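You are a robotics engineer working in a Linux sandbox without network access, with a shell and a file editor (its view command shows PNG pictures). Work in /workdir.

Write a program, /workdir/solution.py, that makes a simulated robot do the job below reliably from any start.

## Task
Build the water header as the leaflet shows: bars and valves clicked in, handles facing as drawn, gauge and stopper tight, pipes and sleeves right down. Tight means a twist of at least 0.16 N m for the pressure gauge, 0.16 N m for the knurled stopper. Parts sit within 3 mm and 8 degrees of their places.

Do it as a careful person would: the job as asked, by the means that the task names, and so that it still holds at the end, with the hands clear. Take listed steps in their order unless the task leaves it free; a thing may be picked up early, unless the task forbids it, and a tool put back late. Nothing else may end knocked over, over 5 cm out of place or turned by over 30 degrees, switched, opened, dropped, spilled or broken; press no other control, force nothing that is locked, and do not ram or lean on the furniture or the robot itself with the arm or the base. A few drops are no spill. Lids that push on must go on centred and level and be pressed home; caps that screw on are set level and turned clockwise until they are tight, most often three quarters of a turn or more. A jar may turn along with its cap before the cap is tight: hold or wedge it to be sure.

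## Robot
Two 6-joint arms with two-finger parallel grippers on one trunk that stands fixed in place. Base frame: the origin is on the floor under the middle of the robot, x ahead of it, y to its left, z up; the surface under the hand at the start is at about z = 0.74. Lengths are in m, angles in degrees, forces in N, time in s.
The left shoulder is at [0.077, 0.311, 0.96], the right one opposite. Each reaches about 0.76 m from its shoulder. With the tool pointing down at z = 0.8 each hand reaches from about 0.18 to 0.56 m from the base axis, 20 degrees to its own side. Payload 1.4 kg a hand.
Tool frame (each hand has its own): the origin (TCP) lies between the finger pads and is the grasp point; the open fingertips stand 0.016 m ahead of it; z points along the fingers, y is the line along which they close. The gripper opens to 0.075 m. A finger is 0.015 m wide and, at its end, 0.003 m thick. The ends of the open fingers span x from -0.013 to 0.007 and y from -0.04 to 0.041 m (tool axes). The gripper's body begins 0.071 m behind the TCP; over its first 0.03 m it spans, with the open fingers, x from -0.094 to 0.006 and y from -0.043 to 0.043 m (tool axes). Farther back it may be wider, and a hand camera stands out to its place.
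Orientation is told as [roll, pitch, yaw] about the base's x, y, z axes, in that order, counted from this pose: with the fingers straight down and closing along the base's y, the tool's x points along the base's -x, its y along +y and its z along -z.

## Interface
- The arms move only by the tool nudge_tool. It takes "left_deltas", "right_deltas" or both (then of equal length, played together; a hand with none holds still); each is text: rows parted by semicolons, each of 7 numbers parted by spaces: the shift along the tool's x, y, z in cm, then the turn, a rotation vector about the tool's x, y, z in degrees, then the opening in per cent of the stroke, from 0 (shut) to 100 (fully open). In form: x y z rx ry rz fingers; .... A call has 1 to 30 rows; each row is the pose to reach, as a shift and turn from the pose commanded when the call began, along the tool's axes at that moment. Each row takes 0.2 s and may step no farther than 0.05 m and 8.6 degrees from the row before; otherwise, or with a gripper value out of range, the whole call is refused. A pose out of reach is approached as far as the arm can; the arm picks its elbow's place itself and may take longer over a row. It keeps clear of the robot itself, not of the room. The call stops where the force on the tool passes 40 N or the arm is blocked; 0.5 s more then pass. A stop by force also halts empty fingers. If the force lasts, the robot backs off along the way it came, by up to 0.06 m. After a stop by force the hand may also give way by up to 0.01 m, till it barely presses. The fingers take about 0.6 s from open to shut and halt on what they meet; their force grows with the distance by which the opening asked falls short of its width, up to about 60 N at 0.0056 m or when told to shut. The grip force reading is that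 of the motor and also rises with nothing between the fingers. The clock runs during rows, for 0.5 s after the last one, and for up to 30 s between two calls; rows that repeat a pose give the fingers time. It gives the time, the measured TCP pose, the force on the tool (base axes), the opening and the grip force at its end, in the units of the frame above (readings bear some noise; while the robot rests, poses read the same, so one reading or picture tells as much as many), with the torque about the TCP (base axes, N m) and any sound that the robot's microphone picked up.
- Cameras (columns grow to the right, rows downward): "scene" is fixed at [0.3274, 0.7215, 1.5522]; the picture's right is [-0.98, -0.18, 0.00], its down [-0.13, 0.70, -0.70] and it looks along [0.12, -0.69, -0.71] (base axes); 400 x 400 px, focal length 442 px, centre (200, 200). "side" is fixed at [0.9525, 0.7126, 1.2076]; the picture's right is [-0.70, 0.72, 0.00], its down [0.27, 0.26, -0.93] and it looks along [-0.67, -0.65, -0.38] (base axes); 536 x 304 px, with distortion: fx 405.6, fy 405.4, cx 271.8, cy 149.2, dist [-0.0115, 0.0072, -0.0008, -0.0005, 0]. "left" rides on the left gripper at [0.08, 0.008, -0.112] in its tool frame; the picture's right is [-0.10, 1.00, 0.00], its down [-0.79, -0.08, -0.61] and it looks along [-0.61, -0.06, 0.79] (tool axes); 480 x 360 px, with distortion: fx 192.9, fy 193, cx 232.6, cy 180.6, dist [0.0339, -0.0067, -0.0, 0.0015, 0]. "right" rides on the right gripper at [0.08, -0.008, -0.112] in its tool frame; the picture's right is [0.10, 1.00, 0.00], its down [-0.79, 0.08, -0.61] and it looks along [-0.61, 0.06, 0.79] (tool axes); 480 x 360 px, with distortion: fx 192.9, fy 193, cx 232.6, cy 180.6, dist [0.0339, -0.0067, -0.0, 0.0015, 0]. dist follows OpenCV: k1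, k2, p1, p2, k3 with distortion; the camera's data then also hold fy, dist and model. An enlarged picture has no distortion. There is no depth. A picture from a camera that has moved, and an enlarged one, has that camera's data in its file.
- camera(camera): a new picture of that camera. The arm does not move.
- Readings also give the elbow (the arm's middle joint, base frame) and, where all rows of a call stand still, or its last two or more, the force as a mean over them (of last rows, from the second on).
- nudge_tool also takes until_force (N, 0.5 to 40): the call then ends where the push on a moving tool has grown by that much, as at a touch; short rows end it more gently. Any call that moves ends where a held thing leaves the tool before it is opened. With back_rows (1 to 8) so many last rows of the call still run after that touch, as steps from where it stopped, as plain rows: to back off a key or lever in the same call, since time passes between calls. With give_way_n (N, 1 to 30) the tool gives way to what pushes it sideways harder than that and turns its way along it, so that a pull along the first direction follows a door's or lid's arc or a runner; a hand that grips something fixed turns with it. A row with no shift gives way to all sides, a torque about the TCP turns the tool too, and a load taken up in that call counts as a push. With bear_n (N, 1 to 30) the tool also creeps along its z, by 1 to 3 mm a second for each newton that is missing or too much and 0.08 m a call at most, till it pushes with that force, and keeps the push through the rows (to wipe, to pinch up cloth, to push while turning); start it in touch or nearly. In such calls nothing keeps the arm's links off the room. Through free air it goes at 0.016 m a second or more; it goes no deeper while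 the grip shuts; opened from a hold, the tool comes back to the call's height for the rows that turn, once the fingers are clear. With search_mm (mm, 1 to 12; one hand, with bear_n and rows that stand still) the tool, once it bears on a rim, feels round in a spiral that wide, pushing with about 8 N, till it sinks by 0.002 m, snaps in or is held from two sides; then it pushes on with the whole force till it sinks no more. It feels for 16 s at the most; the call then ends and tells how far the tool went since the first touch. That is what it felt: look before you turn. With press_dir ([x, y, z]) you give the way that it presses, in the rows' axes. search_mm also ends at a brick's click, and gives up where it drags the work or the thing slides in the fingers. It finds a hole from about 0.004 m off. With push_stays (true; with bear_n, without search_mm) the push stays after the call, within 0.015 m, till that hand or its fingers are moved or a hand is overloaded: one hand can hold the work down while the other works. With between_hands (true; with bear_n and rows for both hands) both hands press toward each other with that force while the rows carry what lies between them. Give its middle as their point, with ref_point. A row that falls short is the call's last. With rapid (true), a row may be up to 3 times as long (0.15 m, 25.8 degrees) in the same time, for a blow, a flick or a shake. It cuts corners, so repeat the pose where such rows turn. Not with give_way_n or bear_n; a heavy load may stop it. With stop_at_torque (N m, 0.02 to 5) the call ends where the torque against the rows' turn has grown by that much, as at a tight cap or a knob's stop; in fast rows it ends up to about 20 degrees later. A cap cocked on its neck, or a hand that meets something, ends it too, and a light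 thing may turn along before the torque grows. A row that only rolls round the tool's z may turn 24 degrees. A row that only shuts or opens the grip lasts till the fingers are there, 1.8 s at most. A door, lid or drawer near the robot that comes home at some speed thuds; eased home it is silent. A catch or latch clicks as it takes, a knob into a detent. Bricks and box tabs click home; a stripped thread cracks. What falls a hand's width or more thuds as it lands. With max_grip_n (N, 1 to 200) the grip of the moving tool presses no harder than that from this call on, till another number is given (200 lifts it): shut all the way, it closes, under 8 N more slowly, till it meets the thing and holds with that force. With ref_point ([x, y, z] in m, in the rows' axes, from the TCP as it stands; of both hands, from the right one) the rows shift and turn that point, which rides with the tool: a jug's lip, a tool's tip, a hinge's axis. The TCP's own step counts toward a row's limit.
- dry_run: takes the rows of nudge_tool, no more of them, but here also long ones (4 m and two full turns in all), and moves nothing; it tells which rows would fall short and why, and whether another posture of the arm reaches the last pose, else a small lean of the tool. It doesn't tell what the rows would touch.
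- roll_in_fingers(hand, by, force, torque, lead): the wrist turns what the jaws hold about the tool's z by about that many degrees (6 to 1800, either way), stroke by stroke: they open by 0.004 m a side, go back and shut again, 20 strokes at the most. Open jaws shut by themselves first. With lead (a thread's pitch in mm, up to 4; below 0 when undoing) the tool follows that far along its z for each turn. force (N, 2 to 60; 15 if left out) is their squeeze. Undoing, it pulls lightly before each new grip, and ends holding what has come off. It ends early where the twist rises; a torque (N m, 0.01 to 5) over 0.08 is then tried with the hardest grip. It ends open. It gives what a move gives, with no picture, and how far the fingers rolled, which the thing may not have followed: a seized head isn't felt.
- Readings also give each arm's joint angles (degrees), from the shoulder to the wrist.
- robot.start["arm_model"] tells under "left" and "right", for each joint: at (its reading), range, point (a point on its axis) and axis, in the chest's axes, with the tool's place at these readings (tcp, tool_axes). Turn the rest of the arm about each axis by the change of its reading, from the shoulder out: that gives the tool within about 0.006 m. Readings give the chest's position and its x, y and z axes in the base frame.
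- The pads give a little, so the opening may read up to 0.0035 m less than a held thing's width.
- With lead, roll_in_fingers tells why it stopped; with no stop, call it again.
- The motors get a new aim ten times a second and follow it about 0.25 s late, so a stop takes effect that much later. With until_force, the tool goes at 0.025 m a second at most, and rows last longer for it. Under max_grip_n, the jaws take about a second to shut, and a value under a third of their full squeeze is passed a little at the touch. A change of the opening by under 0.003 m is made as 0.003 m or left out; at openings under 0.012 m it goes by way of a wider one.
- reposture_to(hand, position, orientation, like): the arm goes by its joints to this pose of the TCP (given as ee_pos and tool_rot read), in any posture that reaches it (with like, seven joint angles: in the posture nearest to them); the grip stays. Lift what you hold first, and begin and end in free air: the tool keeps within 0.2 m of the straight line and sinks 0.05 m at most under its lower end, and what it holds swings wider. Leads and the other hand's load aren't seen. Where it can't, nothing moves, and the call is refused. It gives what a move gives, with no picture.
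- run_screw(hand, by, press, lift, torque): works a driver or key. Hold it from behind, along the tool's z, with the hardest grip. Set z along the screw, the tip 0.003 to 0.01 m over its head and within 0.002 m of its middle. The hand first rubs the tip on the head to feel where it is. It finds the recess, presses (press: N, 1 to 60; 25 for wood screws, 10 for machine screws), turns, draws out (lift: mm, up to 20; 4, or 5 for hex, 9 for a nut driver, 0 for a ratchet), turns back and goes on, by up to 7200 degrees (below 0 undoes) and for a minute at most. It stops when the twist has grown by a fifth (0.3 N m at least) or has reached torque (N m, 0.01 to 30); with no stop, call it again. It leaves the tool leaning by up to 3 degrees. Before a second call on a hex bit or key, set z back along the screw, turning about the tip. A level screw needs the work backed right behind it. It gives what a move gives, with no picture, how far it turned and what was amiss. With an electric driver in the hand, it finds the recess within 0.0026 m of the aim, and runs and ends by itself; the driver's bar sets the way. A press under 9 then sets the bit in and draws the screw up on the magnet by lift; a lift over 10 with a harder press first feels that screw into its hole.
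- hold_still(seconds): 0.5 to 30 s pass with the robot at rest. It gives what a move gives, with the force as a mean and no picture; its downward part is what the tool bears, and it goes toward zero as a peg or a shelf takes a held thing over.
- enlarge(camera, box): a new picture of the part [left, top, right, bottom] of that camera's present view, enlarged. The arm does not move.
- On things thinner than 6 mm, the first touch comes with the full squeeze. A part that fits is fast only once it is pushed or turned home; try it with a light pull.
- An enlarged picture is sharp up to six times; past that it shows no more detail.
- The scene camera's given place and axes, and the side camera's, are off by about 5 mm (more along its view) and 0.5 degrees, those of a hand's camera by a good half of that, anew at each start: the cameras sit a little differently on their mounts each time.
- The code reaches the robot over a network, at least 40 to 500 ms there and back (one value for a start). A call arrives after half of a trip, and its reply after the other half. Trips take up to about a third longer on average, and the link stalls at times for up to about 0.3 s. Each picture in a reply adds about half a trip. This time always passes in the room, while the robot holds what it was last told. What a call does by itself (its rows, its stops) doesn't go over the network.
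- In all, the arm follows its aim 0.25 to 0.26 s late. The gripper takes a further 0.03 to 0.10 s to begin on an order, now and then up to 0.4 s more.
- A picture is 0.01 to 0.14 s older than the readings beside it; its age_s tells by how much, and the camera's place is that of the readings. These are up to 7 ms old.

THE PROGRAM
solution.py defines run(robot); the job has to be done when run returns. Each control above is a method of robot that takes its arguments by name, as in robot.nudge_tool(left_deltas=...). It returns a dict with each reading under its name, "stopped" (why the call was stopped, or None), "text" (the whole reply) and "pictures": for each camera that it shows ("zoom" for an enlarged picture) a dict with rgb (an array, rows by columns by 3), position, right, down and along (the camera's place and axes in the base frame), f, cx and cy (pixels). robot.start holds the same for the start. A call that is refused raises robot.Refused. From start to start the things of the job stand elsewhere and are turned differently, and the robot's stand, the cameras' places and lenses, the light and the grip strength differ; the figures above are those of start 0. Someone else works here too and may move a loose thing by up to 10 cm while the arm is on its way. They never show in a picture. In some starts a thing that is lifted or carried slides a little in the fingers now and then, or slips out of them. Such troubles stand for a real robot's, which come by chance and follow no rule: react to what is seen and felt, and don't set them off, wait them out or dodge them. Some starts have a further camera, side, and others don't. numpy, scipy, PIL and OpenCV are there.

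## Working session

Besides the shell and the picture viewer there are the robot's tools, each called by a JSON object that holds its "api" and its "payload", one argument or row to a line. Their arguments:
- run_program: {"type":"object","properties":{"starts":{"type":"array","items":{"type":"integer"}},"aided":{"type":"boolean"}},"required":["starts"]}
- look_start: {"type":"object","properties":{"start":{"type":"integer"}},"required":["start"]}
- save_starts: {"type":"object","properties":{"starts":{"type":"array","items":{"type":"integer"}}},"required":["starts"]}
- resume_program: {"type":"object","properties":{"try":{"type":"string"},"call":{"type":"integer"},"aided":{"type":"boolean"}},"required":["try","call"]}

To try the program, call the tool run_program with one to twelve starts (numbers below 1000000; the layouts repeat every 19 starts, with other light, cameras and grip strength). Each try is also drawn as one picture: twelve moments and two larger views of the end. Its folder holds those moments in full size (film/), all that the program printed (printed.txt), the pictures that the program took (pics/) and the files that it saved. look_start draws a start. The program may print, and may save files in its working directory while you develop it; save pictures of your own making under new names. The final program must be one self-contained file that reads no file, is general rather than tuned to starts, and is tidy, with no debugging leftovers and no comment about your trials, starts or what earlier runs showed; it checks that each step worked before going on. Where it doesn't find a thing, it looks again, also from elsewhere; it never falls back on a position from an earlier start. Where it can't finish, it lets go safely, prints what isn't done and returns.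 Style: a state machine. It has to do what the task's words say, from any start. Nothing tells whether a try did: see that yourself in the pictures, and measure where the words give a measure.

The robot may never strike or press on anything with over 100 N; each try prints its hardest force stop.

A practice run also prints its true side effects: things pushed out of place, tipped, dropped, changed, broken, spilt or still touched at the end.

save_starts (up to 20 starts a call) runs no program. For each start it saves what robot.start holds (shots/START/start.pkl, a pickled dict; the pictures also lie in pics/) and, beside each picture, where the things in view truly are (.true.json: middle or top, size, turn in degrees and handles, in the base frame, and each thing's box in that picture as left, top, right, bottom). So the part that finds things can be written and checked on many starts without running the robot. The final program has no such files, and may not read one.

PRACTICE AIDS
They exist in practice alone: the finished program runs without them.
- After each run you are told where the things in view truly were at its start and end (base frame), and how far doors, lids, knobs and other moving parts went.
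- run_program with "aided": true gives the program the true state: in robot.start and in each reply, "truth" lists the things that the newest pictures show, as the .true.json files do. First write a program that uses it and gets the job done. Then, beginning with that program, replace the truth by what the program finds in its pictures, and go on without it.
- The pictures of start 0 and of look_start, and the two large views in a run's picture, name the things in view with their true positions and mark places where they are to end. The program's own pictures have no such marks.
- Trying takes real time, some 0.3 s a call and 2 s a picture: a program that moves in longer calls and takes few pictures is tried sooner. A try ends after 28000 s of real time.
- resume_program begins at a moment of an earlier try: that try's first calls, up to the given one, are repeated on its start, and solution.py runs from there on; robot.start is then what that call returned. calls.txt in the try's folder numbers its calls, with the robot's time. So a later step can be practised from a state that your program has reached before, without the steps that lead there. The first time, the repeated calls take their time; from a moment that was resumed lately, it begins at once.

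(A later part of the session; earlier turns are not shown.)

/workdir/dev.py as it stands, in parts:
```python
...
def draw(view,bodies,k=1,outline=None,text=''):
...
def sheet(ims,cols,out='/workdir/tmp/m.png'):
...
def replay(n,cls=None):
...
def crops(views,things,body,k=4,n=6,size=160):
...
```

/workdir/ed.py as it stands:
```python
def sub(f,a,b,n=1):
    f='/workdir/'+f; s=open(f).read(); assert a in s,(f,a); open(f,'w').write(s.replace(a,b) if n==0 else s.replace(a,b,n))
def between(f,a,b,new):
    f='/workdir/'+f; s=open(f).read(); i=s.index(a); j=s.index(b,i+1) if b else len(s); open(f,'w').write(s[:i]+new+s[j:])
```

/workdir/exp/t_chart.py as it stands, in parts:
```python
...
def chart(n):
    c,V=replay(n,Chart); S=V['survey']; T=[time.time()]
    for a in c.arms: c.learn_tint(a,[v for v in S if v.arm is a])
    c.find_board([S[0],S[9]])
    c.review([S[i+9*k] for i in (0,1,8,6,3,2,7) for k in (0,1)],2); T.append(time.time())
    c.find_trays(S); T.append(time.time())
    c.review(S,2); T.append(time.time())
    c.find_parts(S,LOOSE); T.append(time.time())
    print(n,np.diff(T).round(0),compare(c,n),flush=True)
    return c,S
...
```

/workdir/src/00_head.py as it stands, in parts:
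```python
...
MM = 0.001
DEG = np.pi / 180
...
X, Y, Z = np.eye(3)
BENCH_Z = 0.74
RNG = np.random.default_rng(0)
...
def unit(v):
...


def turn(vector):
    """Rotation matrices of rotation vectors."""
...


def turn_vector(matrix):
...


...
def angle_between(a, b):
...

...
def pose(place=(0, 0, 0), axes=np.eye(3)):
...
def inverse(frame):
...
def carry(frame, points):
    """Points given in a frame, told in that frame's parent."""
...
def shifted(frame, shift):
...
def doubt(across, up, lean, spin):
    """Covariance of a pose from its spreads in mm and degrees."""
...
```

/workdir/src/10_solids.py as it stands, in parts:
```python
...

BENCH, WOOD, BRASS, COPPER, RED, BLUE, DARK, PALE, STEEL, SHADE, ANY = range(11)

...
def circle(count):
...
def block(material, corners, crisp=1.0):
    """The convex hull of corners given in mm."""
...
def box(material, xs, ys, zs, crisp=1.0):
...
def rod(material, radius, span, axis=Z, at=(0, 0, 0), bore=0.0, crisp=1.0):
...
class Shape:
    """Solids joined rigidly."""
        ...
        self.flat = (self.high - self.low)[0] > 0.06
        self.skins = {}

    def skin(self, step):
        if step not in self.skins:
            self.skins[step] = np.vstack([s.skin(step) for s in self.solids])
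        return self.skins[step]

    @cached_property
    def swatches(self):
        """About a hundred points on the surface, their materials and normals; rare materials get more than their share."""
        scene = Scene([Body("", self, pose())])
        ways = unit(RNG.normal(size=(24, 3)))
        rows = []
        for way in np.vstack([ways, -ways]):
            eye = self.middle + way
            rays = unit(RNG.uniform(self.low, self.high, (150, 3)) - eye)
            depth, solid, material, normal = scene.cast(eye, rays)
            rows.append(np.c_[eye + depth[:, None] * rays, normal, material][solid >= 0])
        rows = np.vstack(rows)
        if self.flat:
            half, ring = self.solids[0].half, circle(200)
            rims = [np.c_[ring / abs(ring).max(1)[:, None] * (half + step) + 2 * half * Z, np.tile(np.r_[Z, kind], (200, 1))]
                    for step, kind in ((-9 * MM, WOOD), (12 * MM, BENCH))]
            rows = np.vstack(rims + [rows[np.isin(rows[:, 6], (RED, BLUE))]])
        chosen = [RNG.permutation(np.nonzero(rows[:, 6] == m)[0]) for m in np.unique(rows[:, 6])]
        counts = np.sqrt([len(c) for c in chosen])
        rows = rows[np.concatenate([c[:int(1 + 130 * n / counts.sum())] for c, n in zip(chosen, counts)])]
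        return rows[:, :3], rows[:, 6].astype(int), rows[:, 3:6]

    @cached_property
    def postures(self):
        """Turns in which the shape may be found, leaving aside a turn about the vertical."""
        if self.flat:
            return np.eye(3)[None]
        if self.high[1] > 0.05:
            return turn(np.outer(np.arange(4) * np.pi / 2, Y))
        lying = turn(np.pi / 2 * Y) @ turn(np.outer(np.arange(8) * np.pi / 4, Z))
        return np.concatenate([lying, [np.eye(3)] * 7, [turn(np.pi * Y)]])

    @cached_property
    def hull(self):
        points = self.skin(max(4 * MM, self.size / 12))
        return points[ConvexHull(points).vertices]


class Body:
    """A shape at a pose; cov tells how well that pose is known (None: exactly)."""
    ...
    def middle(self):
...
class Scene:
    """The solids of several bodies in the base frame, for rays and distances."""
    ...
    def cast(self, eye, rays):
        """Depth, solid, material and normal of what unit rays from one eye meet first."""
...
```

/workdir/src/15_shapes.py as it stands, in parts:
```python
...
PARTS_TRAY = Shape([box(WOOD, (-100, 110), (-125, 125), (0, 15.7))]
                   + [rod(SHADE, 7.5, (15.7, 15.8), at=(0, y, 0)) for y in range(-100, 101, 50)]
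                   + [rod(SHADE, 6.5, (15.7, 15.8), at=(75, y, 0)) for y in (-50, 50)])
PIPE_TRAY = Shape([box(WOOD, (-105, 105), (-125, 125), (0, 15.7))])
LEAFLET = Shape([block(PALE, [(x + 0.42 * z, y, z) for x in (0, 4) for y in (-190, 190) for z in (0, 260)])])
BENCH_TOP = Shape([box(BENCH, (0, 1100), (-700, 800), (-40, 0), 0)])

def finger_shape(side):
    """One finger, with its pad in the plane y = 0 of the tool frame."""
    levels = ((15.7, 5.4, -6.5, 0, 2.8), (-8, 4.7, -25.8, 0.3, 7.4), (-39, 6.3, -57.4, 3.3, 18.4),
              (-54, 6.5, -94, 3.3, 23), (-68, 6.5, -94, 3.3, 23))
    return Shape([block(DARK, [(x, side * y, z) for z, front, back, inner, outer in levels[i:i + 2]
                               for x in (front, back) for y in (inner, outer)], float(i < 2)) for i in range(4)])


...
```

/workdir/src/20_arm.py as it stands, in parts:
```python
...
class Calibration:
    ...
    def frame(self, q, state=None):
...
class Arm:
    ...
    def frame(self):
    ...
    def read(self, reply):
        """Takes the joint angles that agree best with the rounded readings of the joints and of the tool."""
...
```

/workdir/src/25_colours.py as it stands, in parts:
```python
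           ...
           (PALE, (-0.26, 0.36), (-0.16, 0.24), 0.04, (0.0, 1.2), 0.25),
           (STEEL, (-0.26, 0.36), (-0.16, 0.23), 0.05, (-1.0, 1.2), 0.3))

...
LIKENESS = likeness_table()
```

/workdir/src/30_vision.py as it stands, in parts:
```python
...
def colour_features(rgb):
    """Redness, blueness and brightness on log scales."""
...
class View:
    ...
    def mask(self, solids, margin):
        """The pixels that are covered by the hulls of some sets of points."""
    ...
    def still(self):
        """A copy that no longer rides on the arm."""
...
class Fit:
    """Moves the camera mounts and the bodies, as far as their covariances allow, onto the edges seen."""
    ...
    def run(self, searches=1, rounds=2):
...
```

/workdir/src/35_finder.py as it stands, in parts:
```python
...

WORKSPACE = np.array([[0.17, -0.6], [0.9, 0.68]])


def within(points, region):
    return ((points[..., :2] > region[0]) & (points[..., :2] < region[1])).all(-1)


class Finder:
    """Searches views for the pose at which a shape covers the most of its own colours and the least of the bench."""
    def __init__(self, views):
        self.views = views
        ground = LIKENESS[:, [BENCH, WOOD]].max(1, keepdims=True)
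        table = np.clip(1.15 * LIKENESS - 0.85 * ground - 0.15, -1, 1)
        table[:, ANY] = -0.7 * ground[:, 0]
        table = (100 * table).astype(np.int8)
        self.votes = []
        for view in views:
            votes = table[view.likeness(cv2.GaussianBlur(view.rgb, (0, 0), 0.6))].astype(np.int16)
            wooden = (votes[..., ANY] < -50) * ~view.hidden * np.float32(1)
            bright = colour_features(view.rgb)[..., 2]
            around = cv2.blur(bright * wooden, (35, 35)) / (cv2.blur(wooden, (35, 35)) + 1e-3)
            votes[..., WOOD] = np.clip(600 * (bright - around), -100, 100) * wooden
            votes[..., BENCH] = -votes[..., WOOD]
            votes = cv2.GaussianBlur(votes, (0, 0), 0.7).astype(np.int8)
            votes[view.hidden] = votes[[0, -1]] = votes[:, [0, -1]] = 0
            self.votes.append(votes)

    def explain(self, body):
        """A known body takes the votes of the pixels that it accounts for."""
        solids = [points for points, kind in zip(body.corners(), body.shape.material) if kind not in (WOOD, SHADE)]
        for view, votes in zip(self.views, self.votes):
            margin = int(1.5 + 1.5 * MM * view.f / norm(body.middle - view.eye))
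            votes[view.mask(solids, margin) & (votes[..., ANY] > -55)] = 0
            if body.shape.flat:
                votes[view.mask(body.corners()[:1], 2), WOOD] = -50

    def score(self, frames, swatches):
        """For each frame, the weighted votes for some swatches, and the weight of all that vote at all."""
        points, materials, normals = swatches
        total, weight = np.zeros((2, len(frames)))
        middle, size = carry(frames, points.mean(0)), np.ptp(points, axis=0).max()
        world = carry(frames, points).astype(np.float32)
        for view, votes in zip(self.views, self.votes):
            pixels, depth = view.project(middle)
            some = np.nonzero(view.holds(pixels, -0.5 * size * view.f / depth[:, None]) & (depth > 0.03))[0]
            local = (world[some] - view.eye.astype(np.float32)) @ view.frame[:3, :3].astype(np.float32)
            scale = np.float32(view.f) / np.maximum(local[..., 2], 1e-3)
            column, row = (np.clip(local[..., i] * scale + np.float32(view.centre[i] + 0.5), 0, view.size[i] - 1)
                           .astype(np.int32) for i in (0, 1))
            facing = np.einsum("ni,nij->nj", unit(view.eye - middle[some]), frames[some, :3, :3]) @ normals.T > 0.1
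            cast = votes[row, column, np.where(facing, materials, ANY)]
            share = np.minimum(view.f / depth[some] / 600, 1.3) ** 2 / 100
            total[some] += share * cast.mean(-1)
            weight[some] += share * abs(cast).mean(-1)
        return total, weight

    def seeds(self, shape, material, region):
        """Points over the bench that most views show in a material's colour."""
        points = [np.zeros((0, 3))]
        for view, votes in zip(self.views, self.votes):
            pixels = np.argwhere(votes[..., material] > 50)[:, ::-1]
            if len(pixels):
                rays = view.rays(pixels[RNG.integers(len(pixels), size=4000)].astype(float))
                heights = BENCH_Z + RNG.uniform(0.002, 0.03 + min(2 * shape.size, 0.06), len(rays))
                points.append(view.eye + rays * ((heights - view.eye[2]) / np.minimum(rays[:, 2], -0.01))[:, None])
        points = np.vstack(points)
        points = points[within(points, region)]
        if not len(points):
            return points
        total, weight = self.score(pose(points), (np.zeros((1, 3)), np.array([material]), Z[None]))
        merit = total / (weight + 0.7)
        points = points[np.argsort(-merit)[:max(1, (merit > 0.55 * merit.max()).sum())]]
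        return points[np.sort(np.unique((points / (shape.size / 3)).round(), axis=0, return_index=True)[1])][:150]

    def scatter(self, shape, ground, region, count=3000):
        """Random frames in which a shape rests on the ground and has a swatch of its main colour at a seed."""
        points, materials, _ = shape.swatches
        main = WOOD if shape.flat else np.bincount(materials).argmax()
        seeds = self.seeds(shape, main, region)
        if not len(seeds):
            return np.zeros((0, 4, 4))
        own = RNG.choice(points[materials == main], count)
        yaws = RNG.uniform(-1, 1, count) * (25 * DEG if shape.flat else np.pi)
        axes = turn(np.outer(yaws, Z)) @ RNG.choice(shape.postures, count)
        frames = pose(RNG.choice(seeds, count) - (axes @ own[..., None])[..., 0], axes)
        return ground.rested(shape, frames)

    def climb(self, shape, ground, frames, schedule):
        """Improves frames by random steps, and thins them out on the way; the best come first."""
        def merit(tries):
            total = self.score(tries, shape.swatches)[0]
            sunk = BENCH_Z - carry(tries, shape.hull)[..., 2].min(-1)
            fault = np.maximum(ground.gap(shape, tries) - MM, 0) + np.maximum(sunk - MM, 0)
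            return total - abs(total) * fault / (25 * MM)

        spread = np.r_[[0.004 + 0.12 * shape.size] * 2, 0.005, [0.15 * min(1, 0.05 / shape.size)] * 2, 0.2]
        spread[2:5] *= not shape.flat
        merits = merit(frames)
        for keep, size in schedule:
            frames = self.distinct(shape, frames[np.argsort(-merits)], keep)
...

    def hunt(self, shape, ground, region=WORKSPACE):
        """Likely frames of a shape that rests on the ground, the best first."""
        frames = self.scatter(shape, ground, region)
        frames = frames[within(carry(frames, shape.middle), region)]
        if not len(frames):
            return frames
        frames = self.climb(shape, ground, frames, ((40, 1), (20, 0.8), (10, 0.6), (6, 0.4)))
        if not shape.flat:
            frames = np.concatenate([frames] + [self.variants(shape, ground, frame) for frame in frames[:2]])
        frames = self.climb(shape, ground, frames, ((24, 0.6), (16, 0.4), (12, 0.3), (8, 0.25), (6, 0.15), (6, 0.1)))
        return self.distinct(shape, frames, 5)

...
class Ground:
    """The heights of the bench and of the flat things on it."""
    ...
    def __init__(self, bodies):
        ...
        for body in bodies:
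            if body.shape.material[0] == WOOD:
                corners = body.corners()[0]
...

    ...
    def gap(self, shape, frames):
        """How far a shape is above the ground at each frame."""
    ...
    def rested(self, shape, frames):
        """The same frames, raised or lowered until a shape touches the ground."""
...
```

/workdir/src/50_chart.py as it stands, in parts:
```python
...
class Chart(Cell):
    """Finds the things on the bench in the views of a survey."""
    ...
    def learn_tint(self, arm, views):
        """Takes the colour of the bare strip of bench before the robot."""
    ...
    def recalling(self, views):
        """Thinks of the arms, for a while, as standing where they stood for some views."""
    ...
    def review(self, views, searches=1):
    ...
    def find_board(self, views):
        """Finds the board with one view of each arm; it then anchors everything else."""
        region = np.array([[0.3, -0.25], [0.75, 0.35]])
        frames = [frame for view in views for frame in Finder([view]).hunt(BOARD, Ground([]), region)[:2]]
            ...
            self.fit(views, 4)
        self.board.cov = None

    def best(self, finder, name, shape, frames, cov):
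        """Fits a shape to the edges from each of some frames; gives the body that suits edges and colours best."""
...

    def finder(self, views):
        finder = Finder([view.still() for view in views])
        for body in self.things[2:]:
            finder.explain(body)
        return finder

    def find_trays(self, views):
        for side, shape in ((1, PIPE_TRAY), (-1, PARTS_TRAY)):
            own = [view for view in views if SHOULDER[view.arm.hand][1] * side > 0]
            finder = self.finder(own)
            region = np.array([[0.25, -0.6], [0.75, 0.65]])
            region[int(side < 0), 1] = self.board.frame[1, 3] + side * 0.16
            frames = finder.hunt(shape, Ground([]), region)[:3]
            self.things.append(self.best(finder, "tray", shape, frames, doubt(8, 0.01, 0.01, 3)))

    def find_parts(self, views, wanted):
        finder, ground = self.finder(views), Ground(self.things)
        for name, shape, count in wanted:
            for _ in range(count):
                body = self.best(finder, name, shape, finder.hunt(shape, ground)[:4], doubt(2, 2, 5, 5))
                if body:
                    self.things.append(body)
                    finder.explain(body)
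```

View /workdir/tmp/m.png

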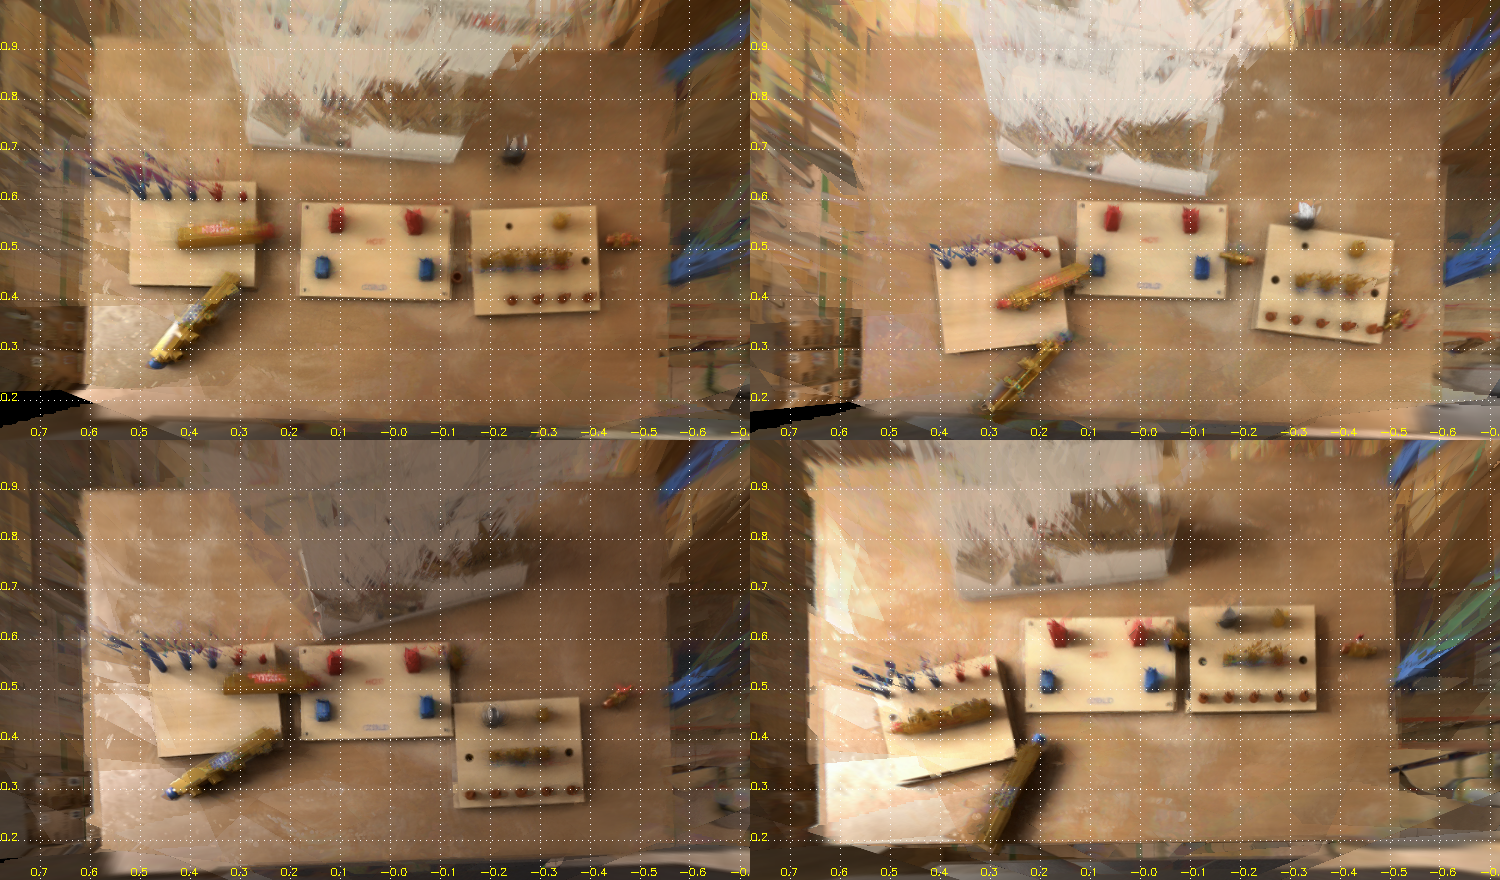

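```bash
cd /workdir; python - <<'E'
from ed import *
between('src/15_shapes.py','LEAFLET =','\n\ndef finger_shape','''FULL_PIPE_TRAY = Shape(PIPE_TRAY.solids + [rod(RED if y < 0 else BLUE, 7.8, (15.7, 95.7), at=(75, y, 0))
                                           for y in range(-100, 101, 50)])
LEAFLET = Shape([block(STEEL, [(x + 0.3 * z, y, z) for x in (0, 4) for y in (-210, 210) for z in (3, 290)])])
BENCH_TOP = Shape([box(BENCH, (0, 1100), (-700, 800), (-40, 0), 0)])
RACK = Shape([box(BLUE, (-70, 450), (-900, -580), (-200, 700), 0)])
BENCH_SPAN = np.array([[-0.33, -0.58], [0.36, 0.58]])
''')
sub('src/10_solids.py','''        if self.flat:
            half, ring''','''        if self.material[0] == WOOD:
            half, ring''')
sub('src/35_finder.py','main = WOOD if shape.flat else np.bincount(materials).argmax()','main = WOOD if WOOD in materials else np.bincount(materials).argmax()')
sub('src/35_finder.py','if body.shape.flat:','if body.shape.material[0] == WOOD:')
between('src/35_finder.py','WORKSPACE =','def within','')
sub('src/35_finder.py','region=WORKSPACE','region')
between('src/50_chart.py','    def finder(','    def find_parts','''    def finder(self, views):
        finder = Finder([view.still() for view in views])
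        for body in self.things:
            if body.shape.crisp.any():
                finder.explain(body)
        return finder

    def region(self, low=(-9, -9), high=(9, 9)):
        """A part of the bench, given from the board's middle."""
        return self.board.frame[:2, 3] + np.clip([low, high], *BENCH_SPAN)

    def find_furniture(self, views):
        """Finds the leaflet and the trays, which are turned no more than a little."""
        for name, shape, region in (("leaflet", LEAFLET, self.region((0.1, -0.4), (9, 0.4))),
                                    ("tray", FULL_PIPE_TRAY, self.region((-0.25, 0.16), (0.2, 9))),
                                    ("tray", PARTS_TRAY, self.region((-0.25, -9), (0.2, -0.16)))):
            finder = self.finder(views)
            body = self.best(finder, name, shape, finder.hunt(shape, Ground([]), region)[:3], doubt(8, 0.01, 0.01, 3))
            body.shape = PIPE_TRAY if shape is FULL_PIPE_TRAY else shape
            self.things.append(body)

''')
sub('src/50_chart.py','finder.hunt(shape, ground)','finder.hunt(shape, ground, self.region())')
sub('src/50_chart.py','''        self.board.cov = None
''','''        self.board.cov = None
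        self.things.append(Body("rack", RACK, self.board.frame))
''')
sub('exp/t_chart.py','c.find_trays(S)','c.find_furniture(S)')
E
cat > tmp/a.py <<'E'
__name__='x'; exec(open('/workdir/exp/t_chart.py').read())
ims=[]
for n in map(int,sys.argv[1:]):
    c,V=replay(n,Chart); S=V['survey']
    for a in c.arms: c.learn_tint(a,[v for v in S if v.arm is a])
    c.find_board([S[0],S[9]]); c.review([S[i+9*k] for i in (0,1,8,6,3,2,7) for k in (0,1)],2); c.find_furniture(S)
    L=[b for b in c.things if b.name=='leaflet'][0]; c.things.remove(L); c.review(S,2)
    for v in V['leaflet']:
        with c.recalling([v]): pass
    W=[v.still() for v in S+V['leaflet']]; L.cov=doubt(8,5,4,2); Fit(W,c.things+[L],[L]).run(3)
    print(n,'%.2f'%L.support,(L.frame[:3,3]*1e3).round(),turn_vector(turn(-turn_vector(L.frame[:3,:3])[2]*Z)@L.frame[:3,:3])/DEG)
    ims+=[np.ascontiguousarray(draw(W[i],[L])[::-1,::-1]) for i in(5,17,18)]
sheet(ims,3)
E
python tmp/a.py 4 15
```

```text
4 0.85 [703.  80. 744.] [-0.11 13.14 -0.02]
15 0.11 [991. 598. 720.] [ -4.28 -13.02  -0.09]
```

View /workdir/tmp/m.png

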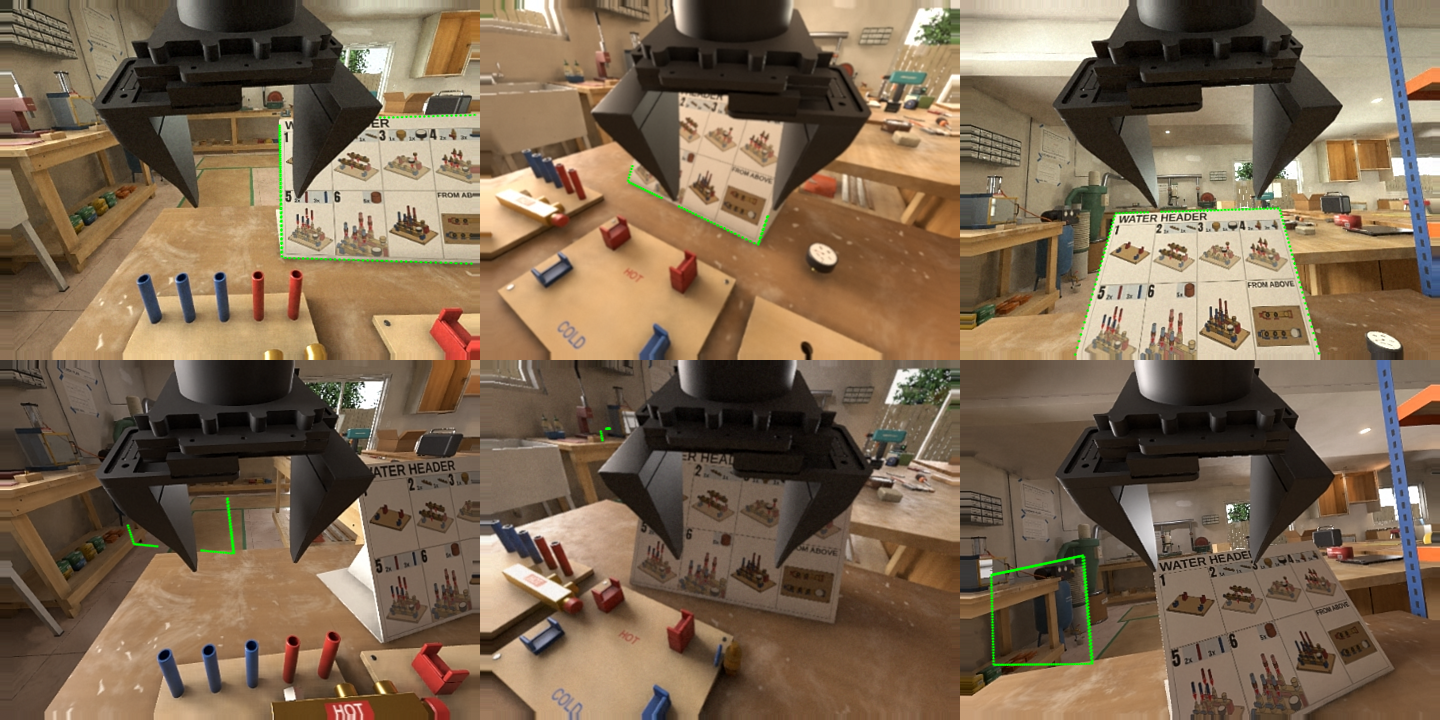

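```bash
cd /workdir; python - <<'E'
from ed import *
sub('src/15_shapes.py','LEAFLET = Shape([block(STEEL, [(x + 0.3 * z, y, z) for x in (0, 4) for y in (-210, 210) for z in (3, 290)])])','LEAFLET = Shape([block(PAPER, [(x, y, z) for x, z in ((2, 5), (152, 264), (152, 5)) for y in (-210, 210)])])')
sub('src/10_solids.py','STEEL, SHADE, ANY = range(11)','STEEL, PAPER, SHADE, ANY = range(12)')
sub('src/25_colours.py','''0.05, (-1.0, 1.2), 0.3))''','''0.05, (-1.0, 1.2), 0.3),
           (PAPER, (-0.26, 0.36), (-0.09, 0.17), 0.035, (-0.7, 1.2), 0.25))''')
sub('src/35_finder.py','''        table[:, ANY] = -0.7''','''        table[:, PAPER] = 1.5 * LIKENESS[:, PAPER] - 0.5 * ground[:, 0] - 0.2
        table[:, ANY] = -0.7''')
sub('src/35_finder.py','table = (100 * table).astype(np.int8)','table = np.clip(100 * table, -100, 100).astype(np.int8)')
sub('src/35_finder.py','def climb(self, shape, ground, frames, schedule)','def climb(self, shape, ground, region, frames, schedule)')
sub('src/35_finder.py','self.climb(shape, ground, frames,','self.climb(shape, ground, region, frames,',0)
sub('src/35_finder.py','return total - abs(total) * fault / (25 * MM)','return total - abs(total) * fault / (25 * MM) - 9 * ~within(carry(tries, shape.middle), region)')
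sub('src/35_finder.py','''        frames = frames[within(carry(frames, shape.middle), region)]
''','')
sub('src/35_finder.py','''        return ground.rested(shape, frames)

    def climb''','''        return shifted(frames, np.outer(BENCH_Z - frames[:, 2, 3], Z)) if shape.flat else ground.rested(shape, frames)

    def climb''')
sub('src/35_finder.py','''            return total - abs(total) * fault / (25 * MM)''','''            return total - abs(total) * (not shape.flat) * fault / (25 * MM)''')
sub('src/50_chart.py','self.region((0.1, -0.4), (9, 0.4))','self.region((0.1, -0.3), (9, 0.3))')
E
cat > tmp/a.py <<'E'
__name__='x'; exec(open('/workdir/exp/t_chart.py').read())
for n in map(int,sys.argv[1:]):
    c,V=replay(n,Chart); S=V['survey']
    for a in c.arms: c.learn_tint(a,[v for v in S if v.arm is a])
    c.find_board([S[0],S[9]]); c.review([S[i+9*k] for i in (0,1,8,6,3,2,7) for k in (0,1)],2); c.find_furniture(S); B=inverse(c.board.frame)
    print(n,*['%s %s %.0f sup %.2f m %.2f |'%(b.name,((B@b.frame)[:2,3]*1e3).round(),turn_vector((B@b.frame)[:3,:3])[2]/DEG,b.support,b.merit) for b in c.things[4:]])
    cv2.imwrite('/workdir/tmp/f%d.png'%n,np.hstack([draw(S[i].still(),c.things[4:])[::-1,::-1][110:] for i in(6,15)]))
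E
./T tmp/a.py
```

```text
0 leaflet [143. 103.] -8 sup 0.66 m 0.56 | tray [-106.  295.] 8 sup 0.43 m 0.70 | tray [ -66. -351.] -6 sup 0.49 m 1.75 |
1 leaflet [218. -42.] 5 sup 0.32 m 0.13 | tray [  3. 316.] 0 sup 0.43 m 0.59 | tray [   0. -304.] -0 sup 0.60 m 2.77 |
2 leaflet [256. -25.] 38 sup 0.16 m 0.08 | tray [  3. 317.] -18 sup 0.44 m 1.23 | tray [  11. -332.] 1 sup 0.55 m 2.36 |
3 leaflet [186.  73.] 9 sup 0.56 m 0.34 | tray [ -6. 355.] 11 sup 0.43 m 0.95 | tray [ -43. -335.] -9 sup 0.52 m 1.97 |
4 leaflet [201.  54.] -4 sup 0.36 m 0.16 | tray [ 22. 366.] 1 sup 0.45 m 0.32 | tray [ -17. -321.] 4 sup 0.41 m 1.51 |
5 leaflet [185. -37.] -1 sup 0.54 m 0.44 | tray [ 25. 326.] -14 sup 0.48 m 0.98 | tray [  -0. -304.] 0 sup 0.58 m 2.83 |
6 leaflet [ 249. -101.] 37 sup 0.12 m 0.06 | tray [-62. 338.] 9 sup 0.53 m 0.58 | tray [  -0. -305.] 0 sup 0.53 m 2.06 |
7 leaflet [ 272. -117.] 27 sup 0.16 m -0.01 | tray [ 10. 312.] -2 sup 0.36 m 0.63 | tray [ -58. -290.] -6 sup 0.55 m 2.04 |
8 leaflet [151. 177.] 6 sup 0.39 m 0.05 | tray [-110.  310.] 11 sup 0.37 m 0.47 | tray [  -0. -305.] 0 sup 0.37 m 0.95 |
9 leaflet [270.  71.] 35 sup 0.10 m -0.02 | tray [-71. 323.] 26 sup 0.43 m 0.37 | tray [   0. -304.] 0 sup 0.47 m 2.05 |
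10 leaflet [230. 137.] -11 sup 0.29 m 0.05 | tray [-71. 314.] 13 sup 0.48 m 1.09 | tray [   0. -307.] 0 sup 0.44 m 1.65 |
11 leaflet [131.   5.] -1 sup 0.28 m 0.23 | tray [-66. 322.] 6 sup 0.37 m 0.58 | tray [ -65. -328.] -17 sup 0.38 m 1.31 |
12 leaflet [300.  22.] -41 sup 0.08 m -0.03 | tray [ -9. 301.] -16 sup 0.40 m 0.61 | tray [  -0. -305.] -0 sup 0.50 m 2.07 |
13 leaflet [159.  53.] -18 sup 0.24 m 0.18 | tray [-36. 337.] 9 sup 0.52 m 1.24 | tray [ -23. -284.] -1 sup 0.52 m 1.54 |
14 leaflet [215. 149.] -41 sup 0.15 m 0.08 | tray [-34. 312.] 7 sup 0.43 m 0.47 | tray [ -96. -287.] 1 sup 0.45 m 0.98 |
15 leaflet [294. -61.] -39 sup 0.05 m -0.03 | tray [-14. 318.] 2 sup 0.39 m 0.30 | tray [-139. -285.] 1 sup 0.43 m 1.86 |
16 leaflet [148. 214.] -6 sup 0.43 m 0.24 | tray [-70. 304.] 23 sup 0.46 m 0.82 | tray [   1. -306.] -0 sup 0.38 m 1.62 |
17 leaflet [134. -99.] -9 sup 0.42 m 0.34 | tray [-84. 348.] 7 sup 0.41 m 0.79 | tray [ -84. -316.] -1 sup 0.57 m 2.23 |
18 leaflet [ 298. -109.] 43 sup 0.14 m -0.01 | tray [ -8. 319.] 2 sup 0.43 m 0.84 | tray [   6. -295.] 0 sup 0.46 m 1.34 |
```

```bash
cd /workdir; python - <<'E'
from ed import *
between('src/10_solids.py','    @cached_property\n    def swatches','    @cached_property\n    def postures','''    @cached_property
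    def swatches(self):
        """Points on the surface with their normals, materials and signs; rare materials get more than their share."""
        scene, ways, rows = Scene([Body("", self, pose())]), unit(RNG.normal(size=(24, 3))), []
        for way in np.vstack([ways, -ways]):
            eye = self.middle + way
            rays = unit(RNG.uniform(self.low, self.high, (150, 3)) - eye)
            depth, solid, material, normal = scene.cast(eye, rays)
            rows.append(np.c_[eye + depth[:, None] * rays, normal, material, 1 + 0 * depth][solid >= 0])
        rows = np.vstack(rows)
        if self.flat:
            rows = np.vstack([self.margin(), rows[np.isin(rows[:, 6], (RED, BLUE))]])
        chosen = [RNG.permutation(np.nonzero(rows[:, 6] == m)[0]) for m in np.unique(rows[:, 6])]
        counts = np.sqrt([len(c) for c in chosen])
        total = 260 if self.flat else 130
        rows = rows[np.concatenate([c[:int(1 + total * n / counts.sum())] for c, n in zip(chosen, counts)])]
        return rows[:, :3], rows[:, 3:6], rows[:, 6].astype(int), rows[:, 7].astype(np.int8)

    def margin(self):
        """Swatches just inside the upper face of the first solid, and with the other sign just outside it."""
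        solid, ring = self.solids[0], circle(600)[:, :2]
        plane = solid.hull.equations[solid.hull.equations[:, 2].argmax()]
        corners = solid.corners[abs(solid.hull.points @ plane[:3] + plane[3]) < 1e-6]
        _, spans, axes = np.linalg.svd(corners - corners.mean(0))
        signs = np.resize([1, -1], len(ring))
        halves = spans[:2] / 2 - (signs * RNG.uniform(3 * MM, 20 * MM, len(ring)))[:, None]
        points = corners.mean(0) + ring / abs(ring).max(1)[:, None] * halves @ axes[:2]
        return np.c_[points, np.tile(np.r_[plane[:3], solid.material], (len(ring), 1)), signs]

''')
sub('src/35_finder.py','''        table[:, PAPER] = 1.5 * LIKENESS[:, PAPER] - 0.5 * ground[:, 0] - 0.2
''','')
between('src/35_finder.py','''            bright = colour''','            votes = cv2.Gauss','''            red, blue, bright = np.moveaxis(colour_features(view.rgb) - view.tint.astype(np.float32), -1, 0)
            around = cv2.blur(bright * wooden, (35, 35)) / (cv2.blur(wooden, (35, 35)) + 1e-3)
            votes[..., WOOD] = np.clip(600 * (bright - around), -100, 100) * wooden
            votes[..., PAPER] = np.clip(500 * (blue - red - 0.22), -100, 100)
''')
sub('src/35_finder.py','''        points, materials, normals = swatches
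''','''        points, normals, materials, signs = swatches
''')
sub('src/35_finder.py','cast = votes[row, column, np.where(facing, materials, ANY)]','cast = votes[row, column, np.where(facing, materials, ANY)] * signs')
sub('src/35_finder.py','(np.zeros((1, 3)), np.array([material]), Z[None])','(0 * Z[None], Z[None], np.array([material]), 1)')
sub('src/35_finder.py','''        points, materials, _ = shape.swatches
''','''        points, _, materials, _ = shape.swatches
''')
sub('src/35_finder.py','main = WOOD if WOOD in materials else np.bincount(materials).argmax()','main = np.bincount(materials).argmax()')
sub('src/35_finder.py','''            if body.shape.material[0] == WOOD:
                votes[view.mask(body.corners()[:1], 2), WOOD] = -50
''','')
E
./T tmp/a.py
```

```text
0 leaflet [143. 103.] -8 sup 0.78 m 2.48 | tray [-106.  295.] 8 sup 0.43 m 0.72 | tray [ -66. -351.] -6 sup 0.49 m 1.66 |
1 leaflet [159. -32.] 1 sup 0.60 m 1.08 | tray [  2. 316.] 0 sup 0.44 m 0.67 | tray [ -61. -305.] -0 sup 0.17 m 0.44 |
2 leaflet [193.  20.] 1 sup 0.69 m 1.28 | tray [  3. 317.] -18 sup 0.44 m 1.08 | tray [  11. -332.] 1 sup 0.57 m 2.04 |
3 leaflet [187.  74.] 9 sup 0.64 m 1.42 | tray [ -6. 355.] 11 sup 0.43 m 0.90 | tray [ -43. -335.] -9 sup 0.52 m 1.89 |
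4 leaflet [200.  54.] -4 sup 0.69 m 1.35 | tray [ 22. 366.] 1 sup 0.45 m 0.27 | tray [ -17. -321.] 4 sup 0.44 m 1.55 |
5 leaflet [183. -36.] -1 sup 0.63 m 1.20 | tray [ 24. 326.] -14 sup 0.47 m 1.04 | tray [   0. -304.] 0 sup 0.59 m 3.04 |
6 leaflet [181.   5.] 1 sup 0.64 m 1.35 | tray [-62. 338.] 9 sup 0.53 m 0.52 | tray [  -0. -304.] 0 sup 0.59 m 2.18 |
7 leaflet [205. -75.] 5 sup 0.54 m 0.64 | tray [  9. 312.] -2 sup 0.37 m 0.72 | tray [ -58. -290.] -6 sup 0.56 m 2.12 |
8 leaflet [161.  71.] 6 sup 0.50 m 0.80 | tray [-110.  310.] 11 sup 0.37 m 0.35 | tray [ -41. -306.] 1 sup 0.18 m 0.37 |
9 leaflet [199.  25.] 5 sup 0.62 m 1.05 | tray [-71. 323.] 26 sup 0.43 m 0.51 | tray [   0. -304.] 0 sup 0.47 m 1.95 |
10 leaflet [206. 116.] -4 sup 0.64 m 0.87 | tray [-71. 314.] 13 sup 0.48 m 0.98 | tray [   0. -307.] 0 sup 0.49 m 1.65 |
11 leaflet [116.  16.] -6 sup 0.72 m 2.03 | tray [-66. 322.] 6 sup 0.43 m 0.69 | tray [ -65. -329.] -17 sup 0.38 m 1.00 |
12 leaflet [173. -63.] -1 sup 0.62 m 0.94 | tray [ -9. 301.] -16 sup 0.40 m 0.54 | tray [  -0. -305.] -0 sup 0.53 m 2.06 |
13 leaflet [156.  36.] -10 sup 0.65 m 1.71 | tray [-35. 337.] 9 sup 0.52 m 1.28 | tray [ -23. -284.] -1 sup 0.51 m 1.57 |
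14 leaflet [163. 119.] -12 sup 0.55 m 1.02 | tray [-34. 311.] 7 sup 0.44 m 0.43 | tray [ -96. -286.] 1 sup 0.46 m 1.23 |
15 leaflet [ 156. -102.] 13 sup 0.43 m 0.30 | tray [-13. 318.] 2 sup 0.40 m 0.43 | tray [-139. -285.] 1 sup 0.46 m 1.68 |
16 leaflet [136. 104.] -6 sup 0.68 m 1.88 | tray [-70. 304.] 23 sup 0.48 m 0.85 | tray [   0. -306.] -0 sup 0.39 m 1.57 |
17 leaflet [ 119. -101.] -4 sup 0.64 m 1.03 | tray [-84. 348.] 7 sup 0.40 m 0.75 | tray [ -84. -317.] -1 sup 0.57 m 2.38 |
18 leaflet [207. -67.] 3 sup 0.50 m 0.80 | tray [ -9. 319.] 3 sup 0.38 m 0.61 | tray [-120. -295.] -0 sup 0.20 m 0.34 |
```

```bash
cd /workdir; python - <<'E'
from ed import *
between('src/35_finder.py','    def scatter','    def climb','''    def scatter(self, shape, ground, region, count=3000):
        """Random frames in which a shape rests on the ground and has a swatch of its main colour at a seed."""
        points, _, materials, _ = shape.swatches
        main = np.bincount(materials).argmax()
        seeds = self.seeds(shape, main, region)
        if not len(seeds):
            return np.zeros((0, 4, 4))
        own = RNG.choice(points[materials == main], count)
        axes = turn(np.outer(RNG.uniform(-np.pi, np.pi, count), Z)) @ RNG.choice(shape.postures, count)
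        return ground.rested(shape, pose(RNG.choice(seeds, count) - (axes @ own[..., None])[..., 0], axes))

    @staticmethod
    def grid(region):
        """Level frames all over a region of the bench that are turned no more than a little."""
        steps = [np.arange(low, high, 14 * MM) for low, high in region.T] + [[BENCH_Z], np.arange(-27, 28, 6) * DEG]
        rows = np.stack(np.meshgrid(*steps), -1).reshape(-1, 4)
        return pose(rows[:, :3], turn(np.outer(rows[:, 3], Z)))

''')
sub('src/35_finder.py','frames = self.scatter(shape, ground, region)','frames = self.grid(region) if shape.flat else self.scatter(shape, ground, region)')
sub('src/35_finder.py','''            sunk = BENCH_Z - carry(tries, shape.hull)[..., 2].min(-1)
            fault = np.maximum(ground.gap(shape, tries) - MM, 0) + np.maximum(sunk - MM, 0)
            return total - abs(total) * (not shape.flat) * fault / (25 * MM)''','''            if not shape.flat:
                sunk = BENCH_Z - carry(tries, shape.hull)[..., 2].min(-1)
                total -= abs(total) * (np.maximum(ground.gap(shape, tries) - MM, 0) + np.maximum(sunk - MM, 0)) / (25 * MM)
            return total''')
sub('src/10_solids.py','''        if self.flat:
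            return np.eye(3)[None]
''','')
sub('src/50_chart.py','self.region((0.1, -0.3), (9, 0.3))','self.region((0.08, -0.25), (9, 0.25))')
sub('src/50_chart.py','self.region((-0.25, 0.16), (0.2, 9))','self.region((-0.22, 0.22), (0.15, 0.48))')
sub('src/50_chart.py','self.region((-0.25, -9), (0.2, -0.16))','self.region((-0.22, -0.48), (0.15, -0.22))')
sub('src/50_chart.py','[[0.3, -0.25], [0.75, 0.35]]','[[0.35, -0.2], [0.7, 0.2]]')
E
./T exp/t_chart.py
```

```text
0 [ 2.  5.  1. 10.] med 0.6 rot 1.6 | sleeve e1 dz-0 tilt 8/0 sup0.59; sleeve e193 dz-17 tilt 61/0 sup0.30; sleeve e195 dz-4 tilt 80/0 sup0.19; sleeve e440 dz-2 tilt 10/0 sup0.00; blue valve e345 dz-0 tilt 78/81 sup0.42
1 [ 2.  5.  1. 12.] med 0.6 rot 0.2 | sleeve e7 dz5 tilt 62/90 sup0.41; sleeve e2 dz1 tilt 9/0 sup0.62; blue valve e264 dz-23 tilt 89/0 sup0.29
2 [ 2.  5.  1. 12.] med 0.5 rot -0.2 | hot bar e1 dz-15 tilt 179/0 sup0.62; sleeve e0 dz0 tilt 7/0 sup0.69; sleeve e1 dz0 tilt 7/0 sup0.87; sleeve e1 dz0 tilt 7/0 sup0.85
3 [ 2.  5.  1. 11.] med 0.5 rot 1.2 | sleeve e60 dz-15 tilt 89/0 sup0.00; sleeve e2 dz2 tilt 45/0 sup0.32; sleeve e0 dz-3 tilt 88/0 sup0.41; sleeve e1 dz-1 tilt 88/0 sup0.45
4 [ 2.  5.  1. 11.] med 0.8 rot 1.3 | sleeve e1 dz0 tilt 8/0 sup0.77; sleeve e1 dz-0 tilt 9/0 sup0.74; sleeve e1 dz0 tilt 9/0 sup0.70; sleeve e1 dz-0 tilt 8/0 sup0.62; sleeve e2 dz0 tilt 8/0 sup0.72; blue valve e233 dz-21 tilt 93/0 sup0.26
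5 [ 2.  5.  2. 13.] med 0.5 rot 0.8 | sleeve e0 dz0 tilt 44/0 sup0.47; blue valve e256 dz-22 tilt 91/0 sup0.30
6 [ 2.  5.  1. 11.] med 0.7 rot -1.3 | red valve e141 dz-25 tilt 90/0 sup0.52; sleeve e91 dz-3 tilt 47/0 sup0.14; cold bar e6 dz-9 tilt 171/82 sup0.55; blue valve e413 dz-9 tilt 13/0 sup0.21
7 [ 2.  5.  2. 13.] med 0.6 rot -0.1 | sleeve e1 dz1 tilt 7/0 sup0.76; sleeve e0 dz1 tilt 6/0 sup0.79
8 [ 2.  5.  1. 12.] med 1.6 rot -0.8 | hot bar e2 dz-15 tilt 179/0 sup0.47; sleeve e2 dz-0 tilt 7/0 sup0.72; sleeve e2 dz-0 tilt 7/0 sup0.73; sleeve e2 dz-1 tilt 7/0 sup0.70; sleeve e260 dz-14 tilt 70/0 sup0.17; cold bar e2 dz-10 tilt 157/70 sup0.43; blue valve e455 dz-26 tilt 101/0 sup0.19; blue valve e219 dz-35 tilt 92/0 sup0.40
9 [ 2.  5.  1. 12.] med 0.6 rot 0.4 | sleeve e0 dz0 tilt 9/0 sup0.70; sleeve e0 dz0 tilt 8/0 sup0.70; sleeve e150 dz-14 tilt 21/0 sup0.14; sleeve e1 dz-0 tilt 8/0 sup0.66; sleeve e1 dz-0 tilt 8/0 sup0.73; blue valve e310 dz-25 tilt 91/0 sup0.24; blue valve e539 dz-11 tilt 101/0 sup0.06
10 [ 2.  5.  1. 12.] med 0.9 rot 1.6 | hot bar e0 dz-15 tilt 179/0 sup0.57; sleeve e1 dz0 tilt 13/0 sup0.74; sleeve e1 dz-1 tilt 6/0 sup0.77; cold bar e43 dz-4 tilt 90/91 sup0.38; blue valve e452 dz-3 tilt 112/0 sup0.19
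11 [ 2.  5.  1. 11.] med 1.0 rot 1.1 | sleeve e0 dz-2 tilt 42/0 sup0.35; sleeve e1 dz0 tilt 11/0 sup0.54; sleeve e1 dz-1 tilt 11/0 sup0.70; cold bar e5 dz-11 tilt 177/90 sup0.51; blue valve e529 dz-28 tilt 12/0 sup0.26; blue valve e1 dz-4 tilt 179/0 sup0.43
12 [ 2.  5.  1. 13.] med 0.4 rot -0.1 | hot bar e0 dz-15 tilt 179/0 sup0.62; sleeve e0 dz0 tilt 7/0 sup0.83; sleeve e0 dz0 tilt 6/0 sup0.78; sleeve e0 dz-0 tilt 6/0 sup0.81; sleeve e0 dz-0 tilt 7/0 sup0.77; cold bar e8 dz-8 tilt 179/90 sup0.54; blue valve e207 dz-20 tilt 90/0 sup0.29
13 [ 2.  5.  1. 12.] med 0.8 rot -0.1 | blue valve e197 dz-25 tilt 91/0 sup0.43
14 [ 2.  5.  1. 11.] med 0.5 rot -0.3 | sleeve e495 dz21 tilt 87/0 sup0.29; sleeve e1 dz1 tilt 10/0 sup0.67
15 [ 2.  5.  1. 11.] med 0.8 rot -1.5 | blue valve e282 dz-22 tilt 90/0 sup0.29
16 [ 2.  5.  1. 11.] med 1.5 rot -0.1 | red valve e646 dz-29 tilt 73/0 sup0.22; red valve e845 dz0 tilt 92/90 sup0.18; sleeve e2 dz1 tilt 7/0 sup0.63; sleeve e267 dz-13 tilt 40/0 sup0.11; sleeve e125 dz9 tilt 40/0 sup0.12; sleeve e1 dz-1 tilt 10/0 sup0.61; cold bar e10 dz-5 tilt 170/101 sup0.42; blue valve e292 dz-27 tilt 89/0 sup0.30
17 [ 2.  5.  1. 12.] med 1.3 rot -0.3 | sleeve e1 dz-0 tilt 61/0 sup0.34; blue valve e306 dz-19 tilt 91/0 sup0.39; blue pipe e1 dz3 tilt 1/0 sup0.61
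18 [ 2.  5.  1. 12.] med 0.7 rot -0.6 | sleeve e1 dz1 tilt 10/0 sup0.77; cold bar e7 dz-8 tilt 180/90 sup0.46
```

```bash
cd /workdir; cat > tmp/a.py <<'E'
__name__='x'; exec(open('/workdir/exp/t_chart.py').read())
ims=[]
_b=Chart.best
def best(self,finder,name,shape,frames,cov):
    r=_b(self,finder,name,shape,frames,cov)
    if name in sys.argv[2:]: print(name,[((carry(f,shape.middle)*1e3).round().tolist(),round(angle_between(f[:3,2],Z)/DEG),finder.score(f[None],shape.swatches)[0].round(2)) for f in frames],'->',(r.middle*1e3).round(),round(r.support,2))
    return r
Chart.best=best
c,S=chart(int(sys.argv[1]))
for b in c.things:
    if b.name in sys.argv[2:]: ims+=crops(S,c.things,b,n=4,size=130)
sheet(ims,8)
E
python tmp/a.py 13 'blue valve' gauge stopper 'red valve'
```

```text
gauge [([340.0, 398.0, 763.0], 87, array([-0.09])), ([320.0, 353.0, 763.0], 84, array([-0.11])), ([330.0, 410.0, 762.0], 81, array([-0.13])), ([311.0, 358.0, 761.0], 84, array([-0.13]))] -> [310. 356. 759.] 0.09
blue valve [([450.0, -452.0, 754.0], 88, array([0.97])), ([477.0, -254.0, 786.0], 12, array([0.82])), ([451.0, -449.0, 756.0], 86, array([0.79])), ([451.0, -449.0, 752.0], 77, array([0.85]))] -> [ 478. -254.  779.] 0.63
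blue valve [([450.0, -451.0, 753.0], 84, array([1.])), ([479.0, -205.0, 781.0], 3, array([0.88])), ([452.0, -447.0, 750.0], 84, array([0.91])), ([454.0, -447.0, 756.0], 87, array([0.65]))] -> [ 479. -204.  779.] 0.62
blue valve [([451.0, -451.0, 753.0], 91, array([0.84])), ([479.0, -154.0, 785.0], 8, array([0.7])), ([454.0, -447.0, 756.0], 88, array([0.67])), ([452.0, -449.0, 751.0], 86, array([0.84]))] -> [ 451. -449.  748.] 0.46
red valve [([478.0, -303.0, 782.0], 6, array([1.25])), ([336.0, 406.0, 766.0], 154, array([0.])), ([331.0, 393.0, 762.0], 12, array([0.])), ([316.0, 359.0, 758.0], 104, array([-0.]))] -> [ 477. -304.  778.] 0.69
red valve [([314.0, 354.0, 760.0], 73, array([-0.])), ([303.0, 339.0, 765.0], 29, array([-0.])), ([313.0, 349.0, 766.0], 5, array([-0.])), ([303.0, 338.0, 769.0], 14, array([-0.]))] -> [314. 354. 760.] 0.0
stopper [([482.0, -153.0, 770.0], 85, array([1.68])), ([733.0, -286.0, 761.0], 150, array([1.59])), ([485.0, -149.0, 772.0], 95, array([1.47])), ([729.0, -289.0, 756.0], 12, array([1.46]))] -> [ 728. -288.  756.] 0.66
13 [ 2.  4.  1. 10.] med 0.8 rot -0.1 | blue valve e295 dz-30 tilt 90/0 sup0.46
```

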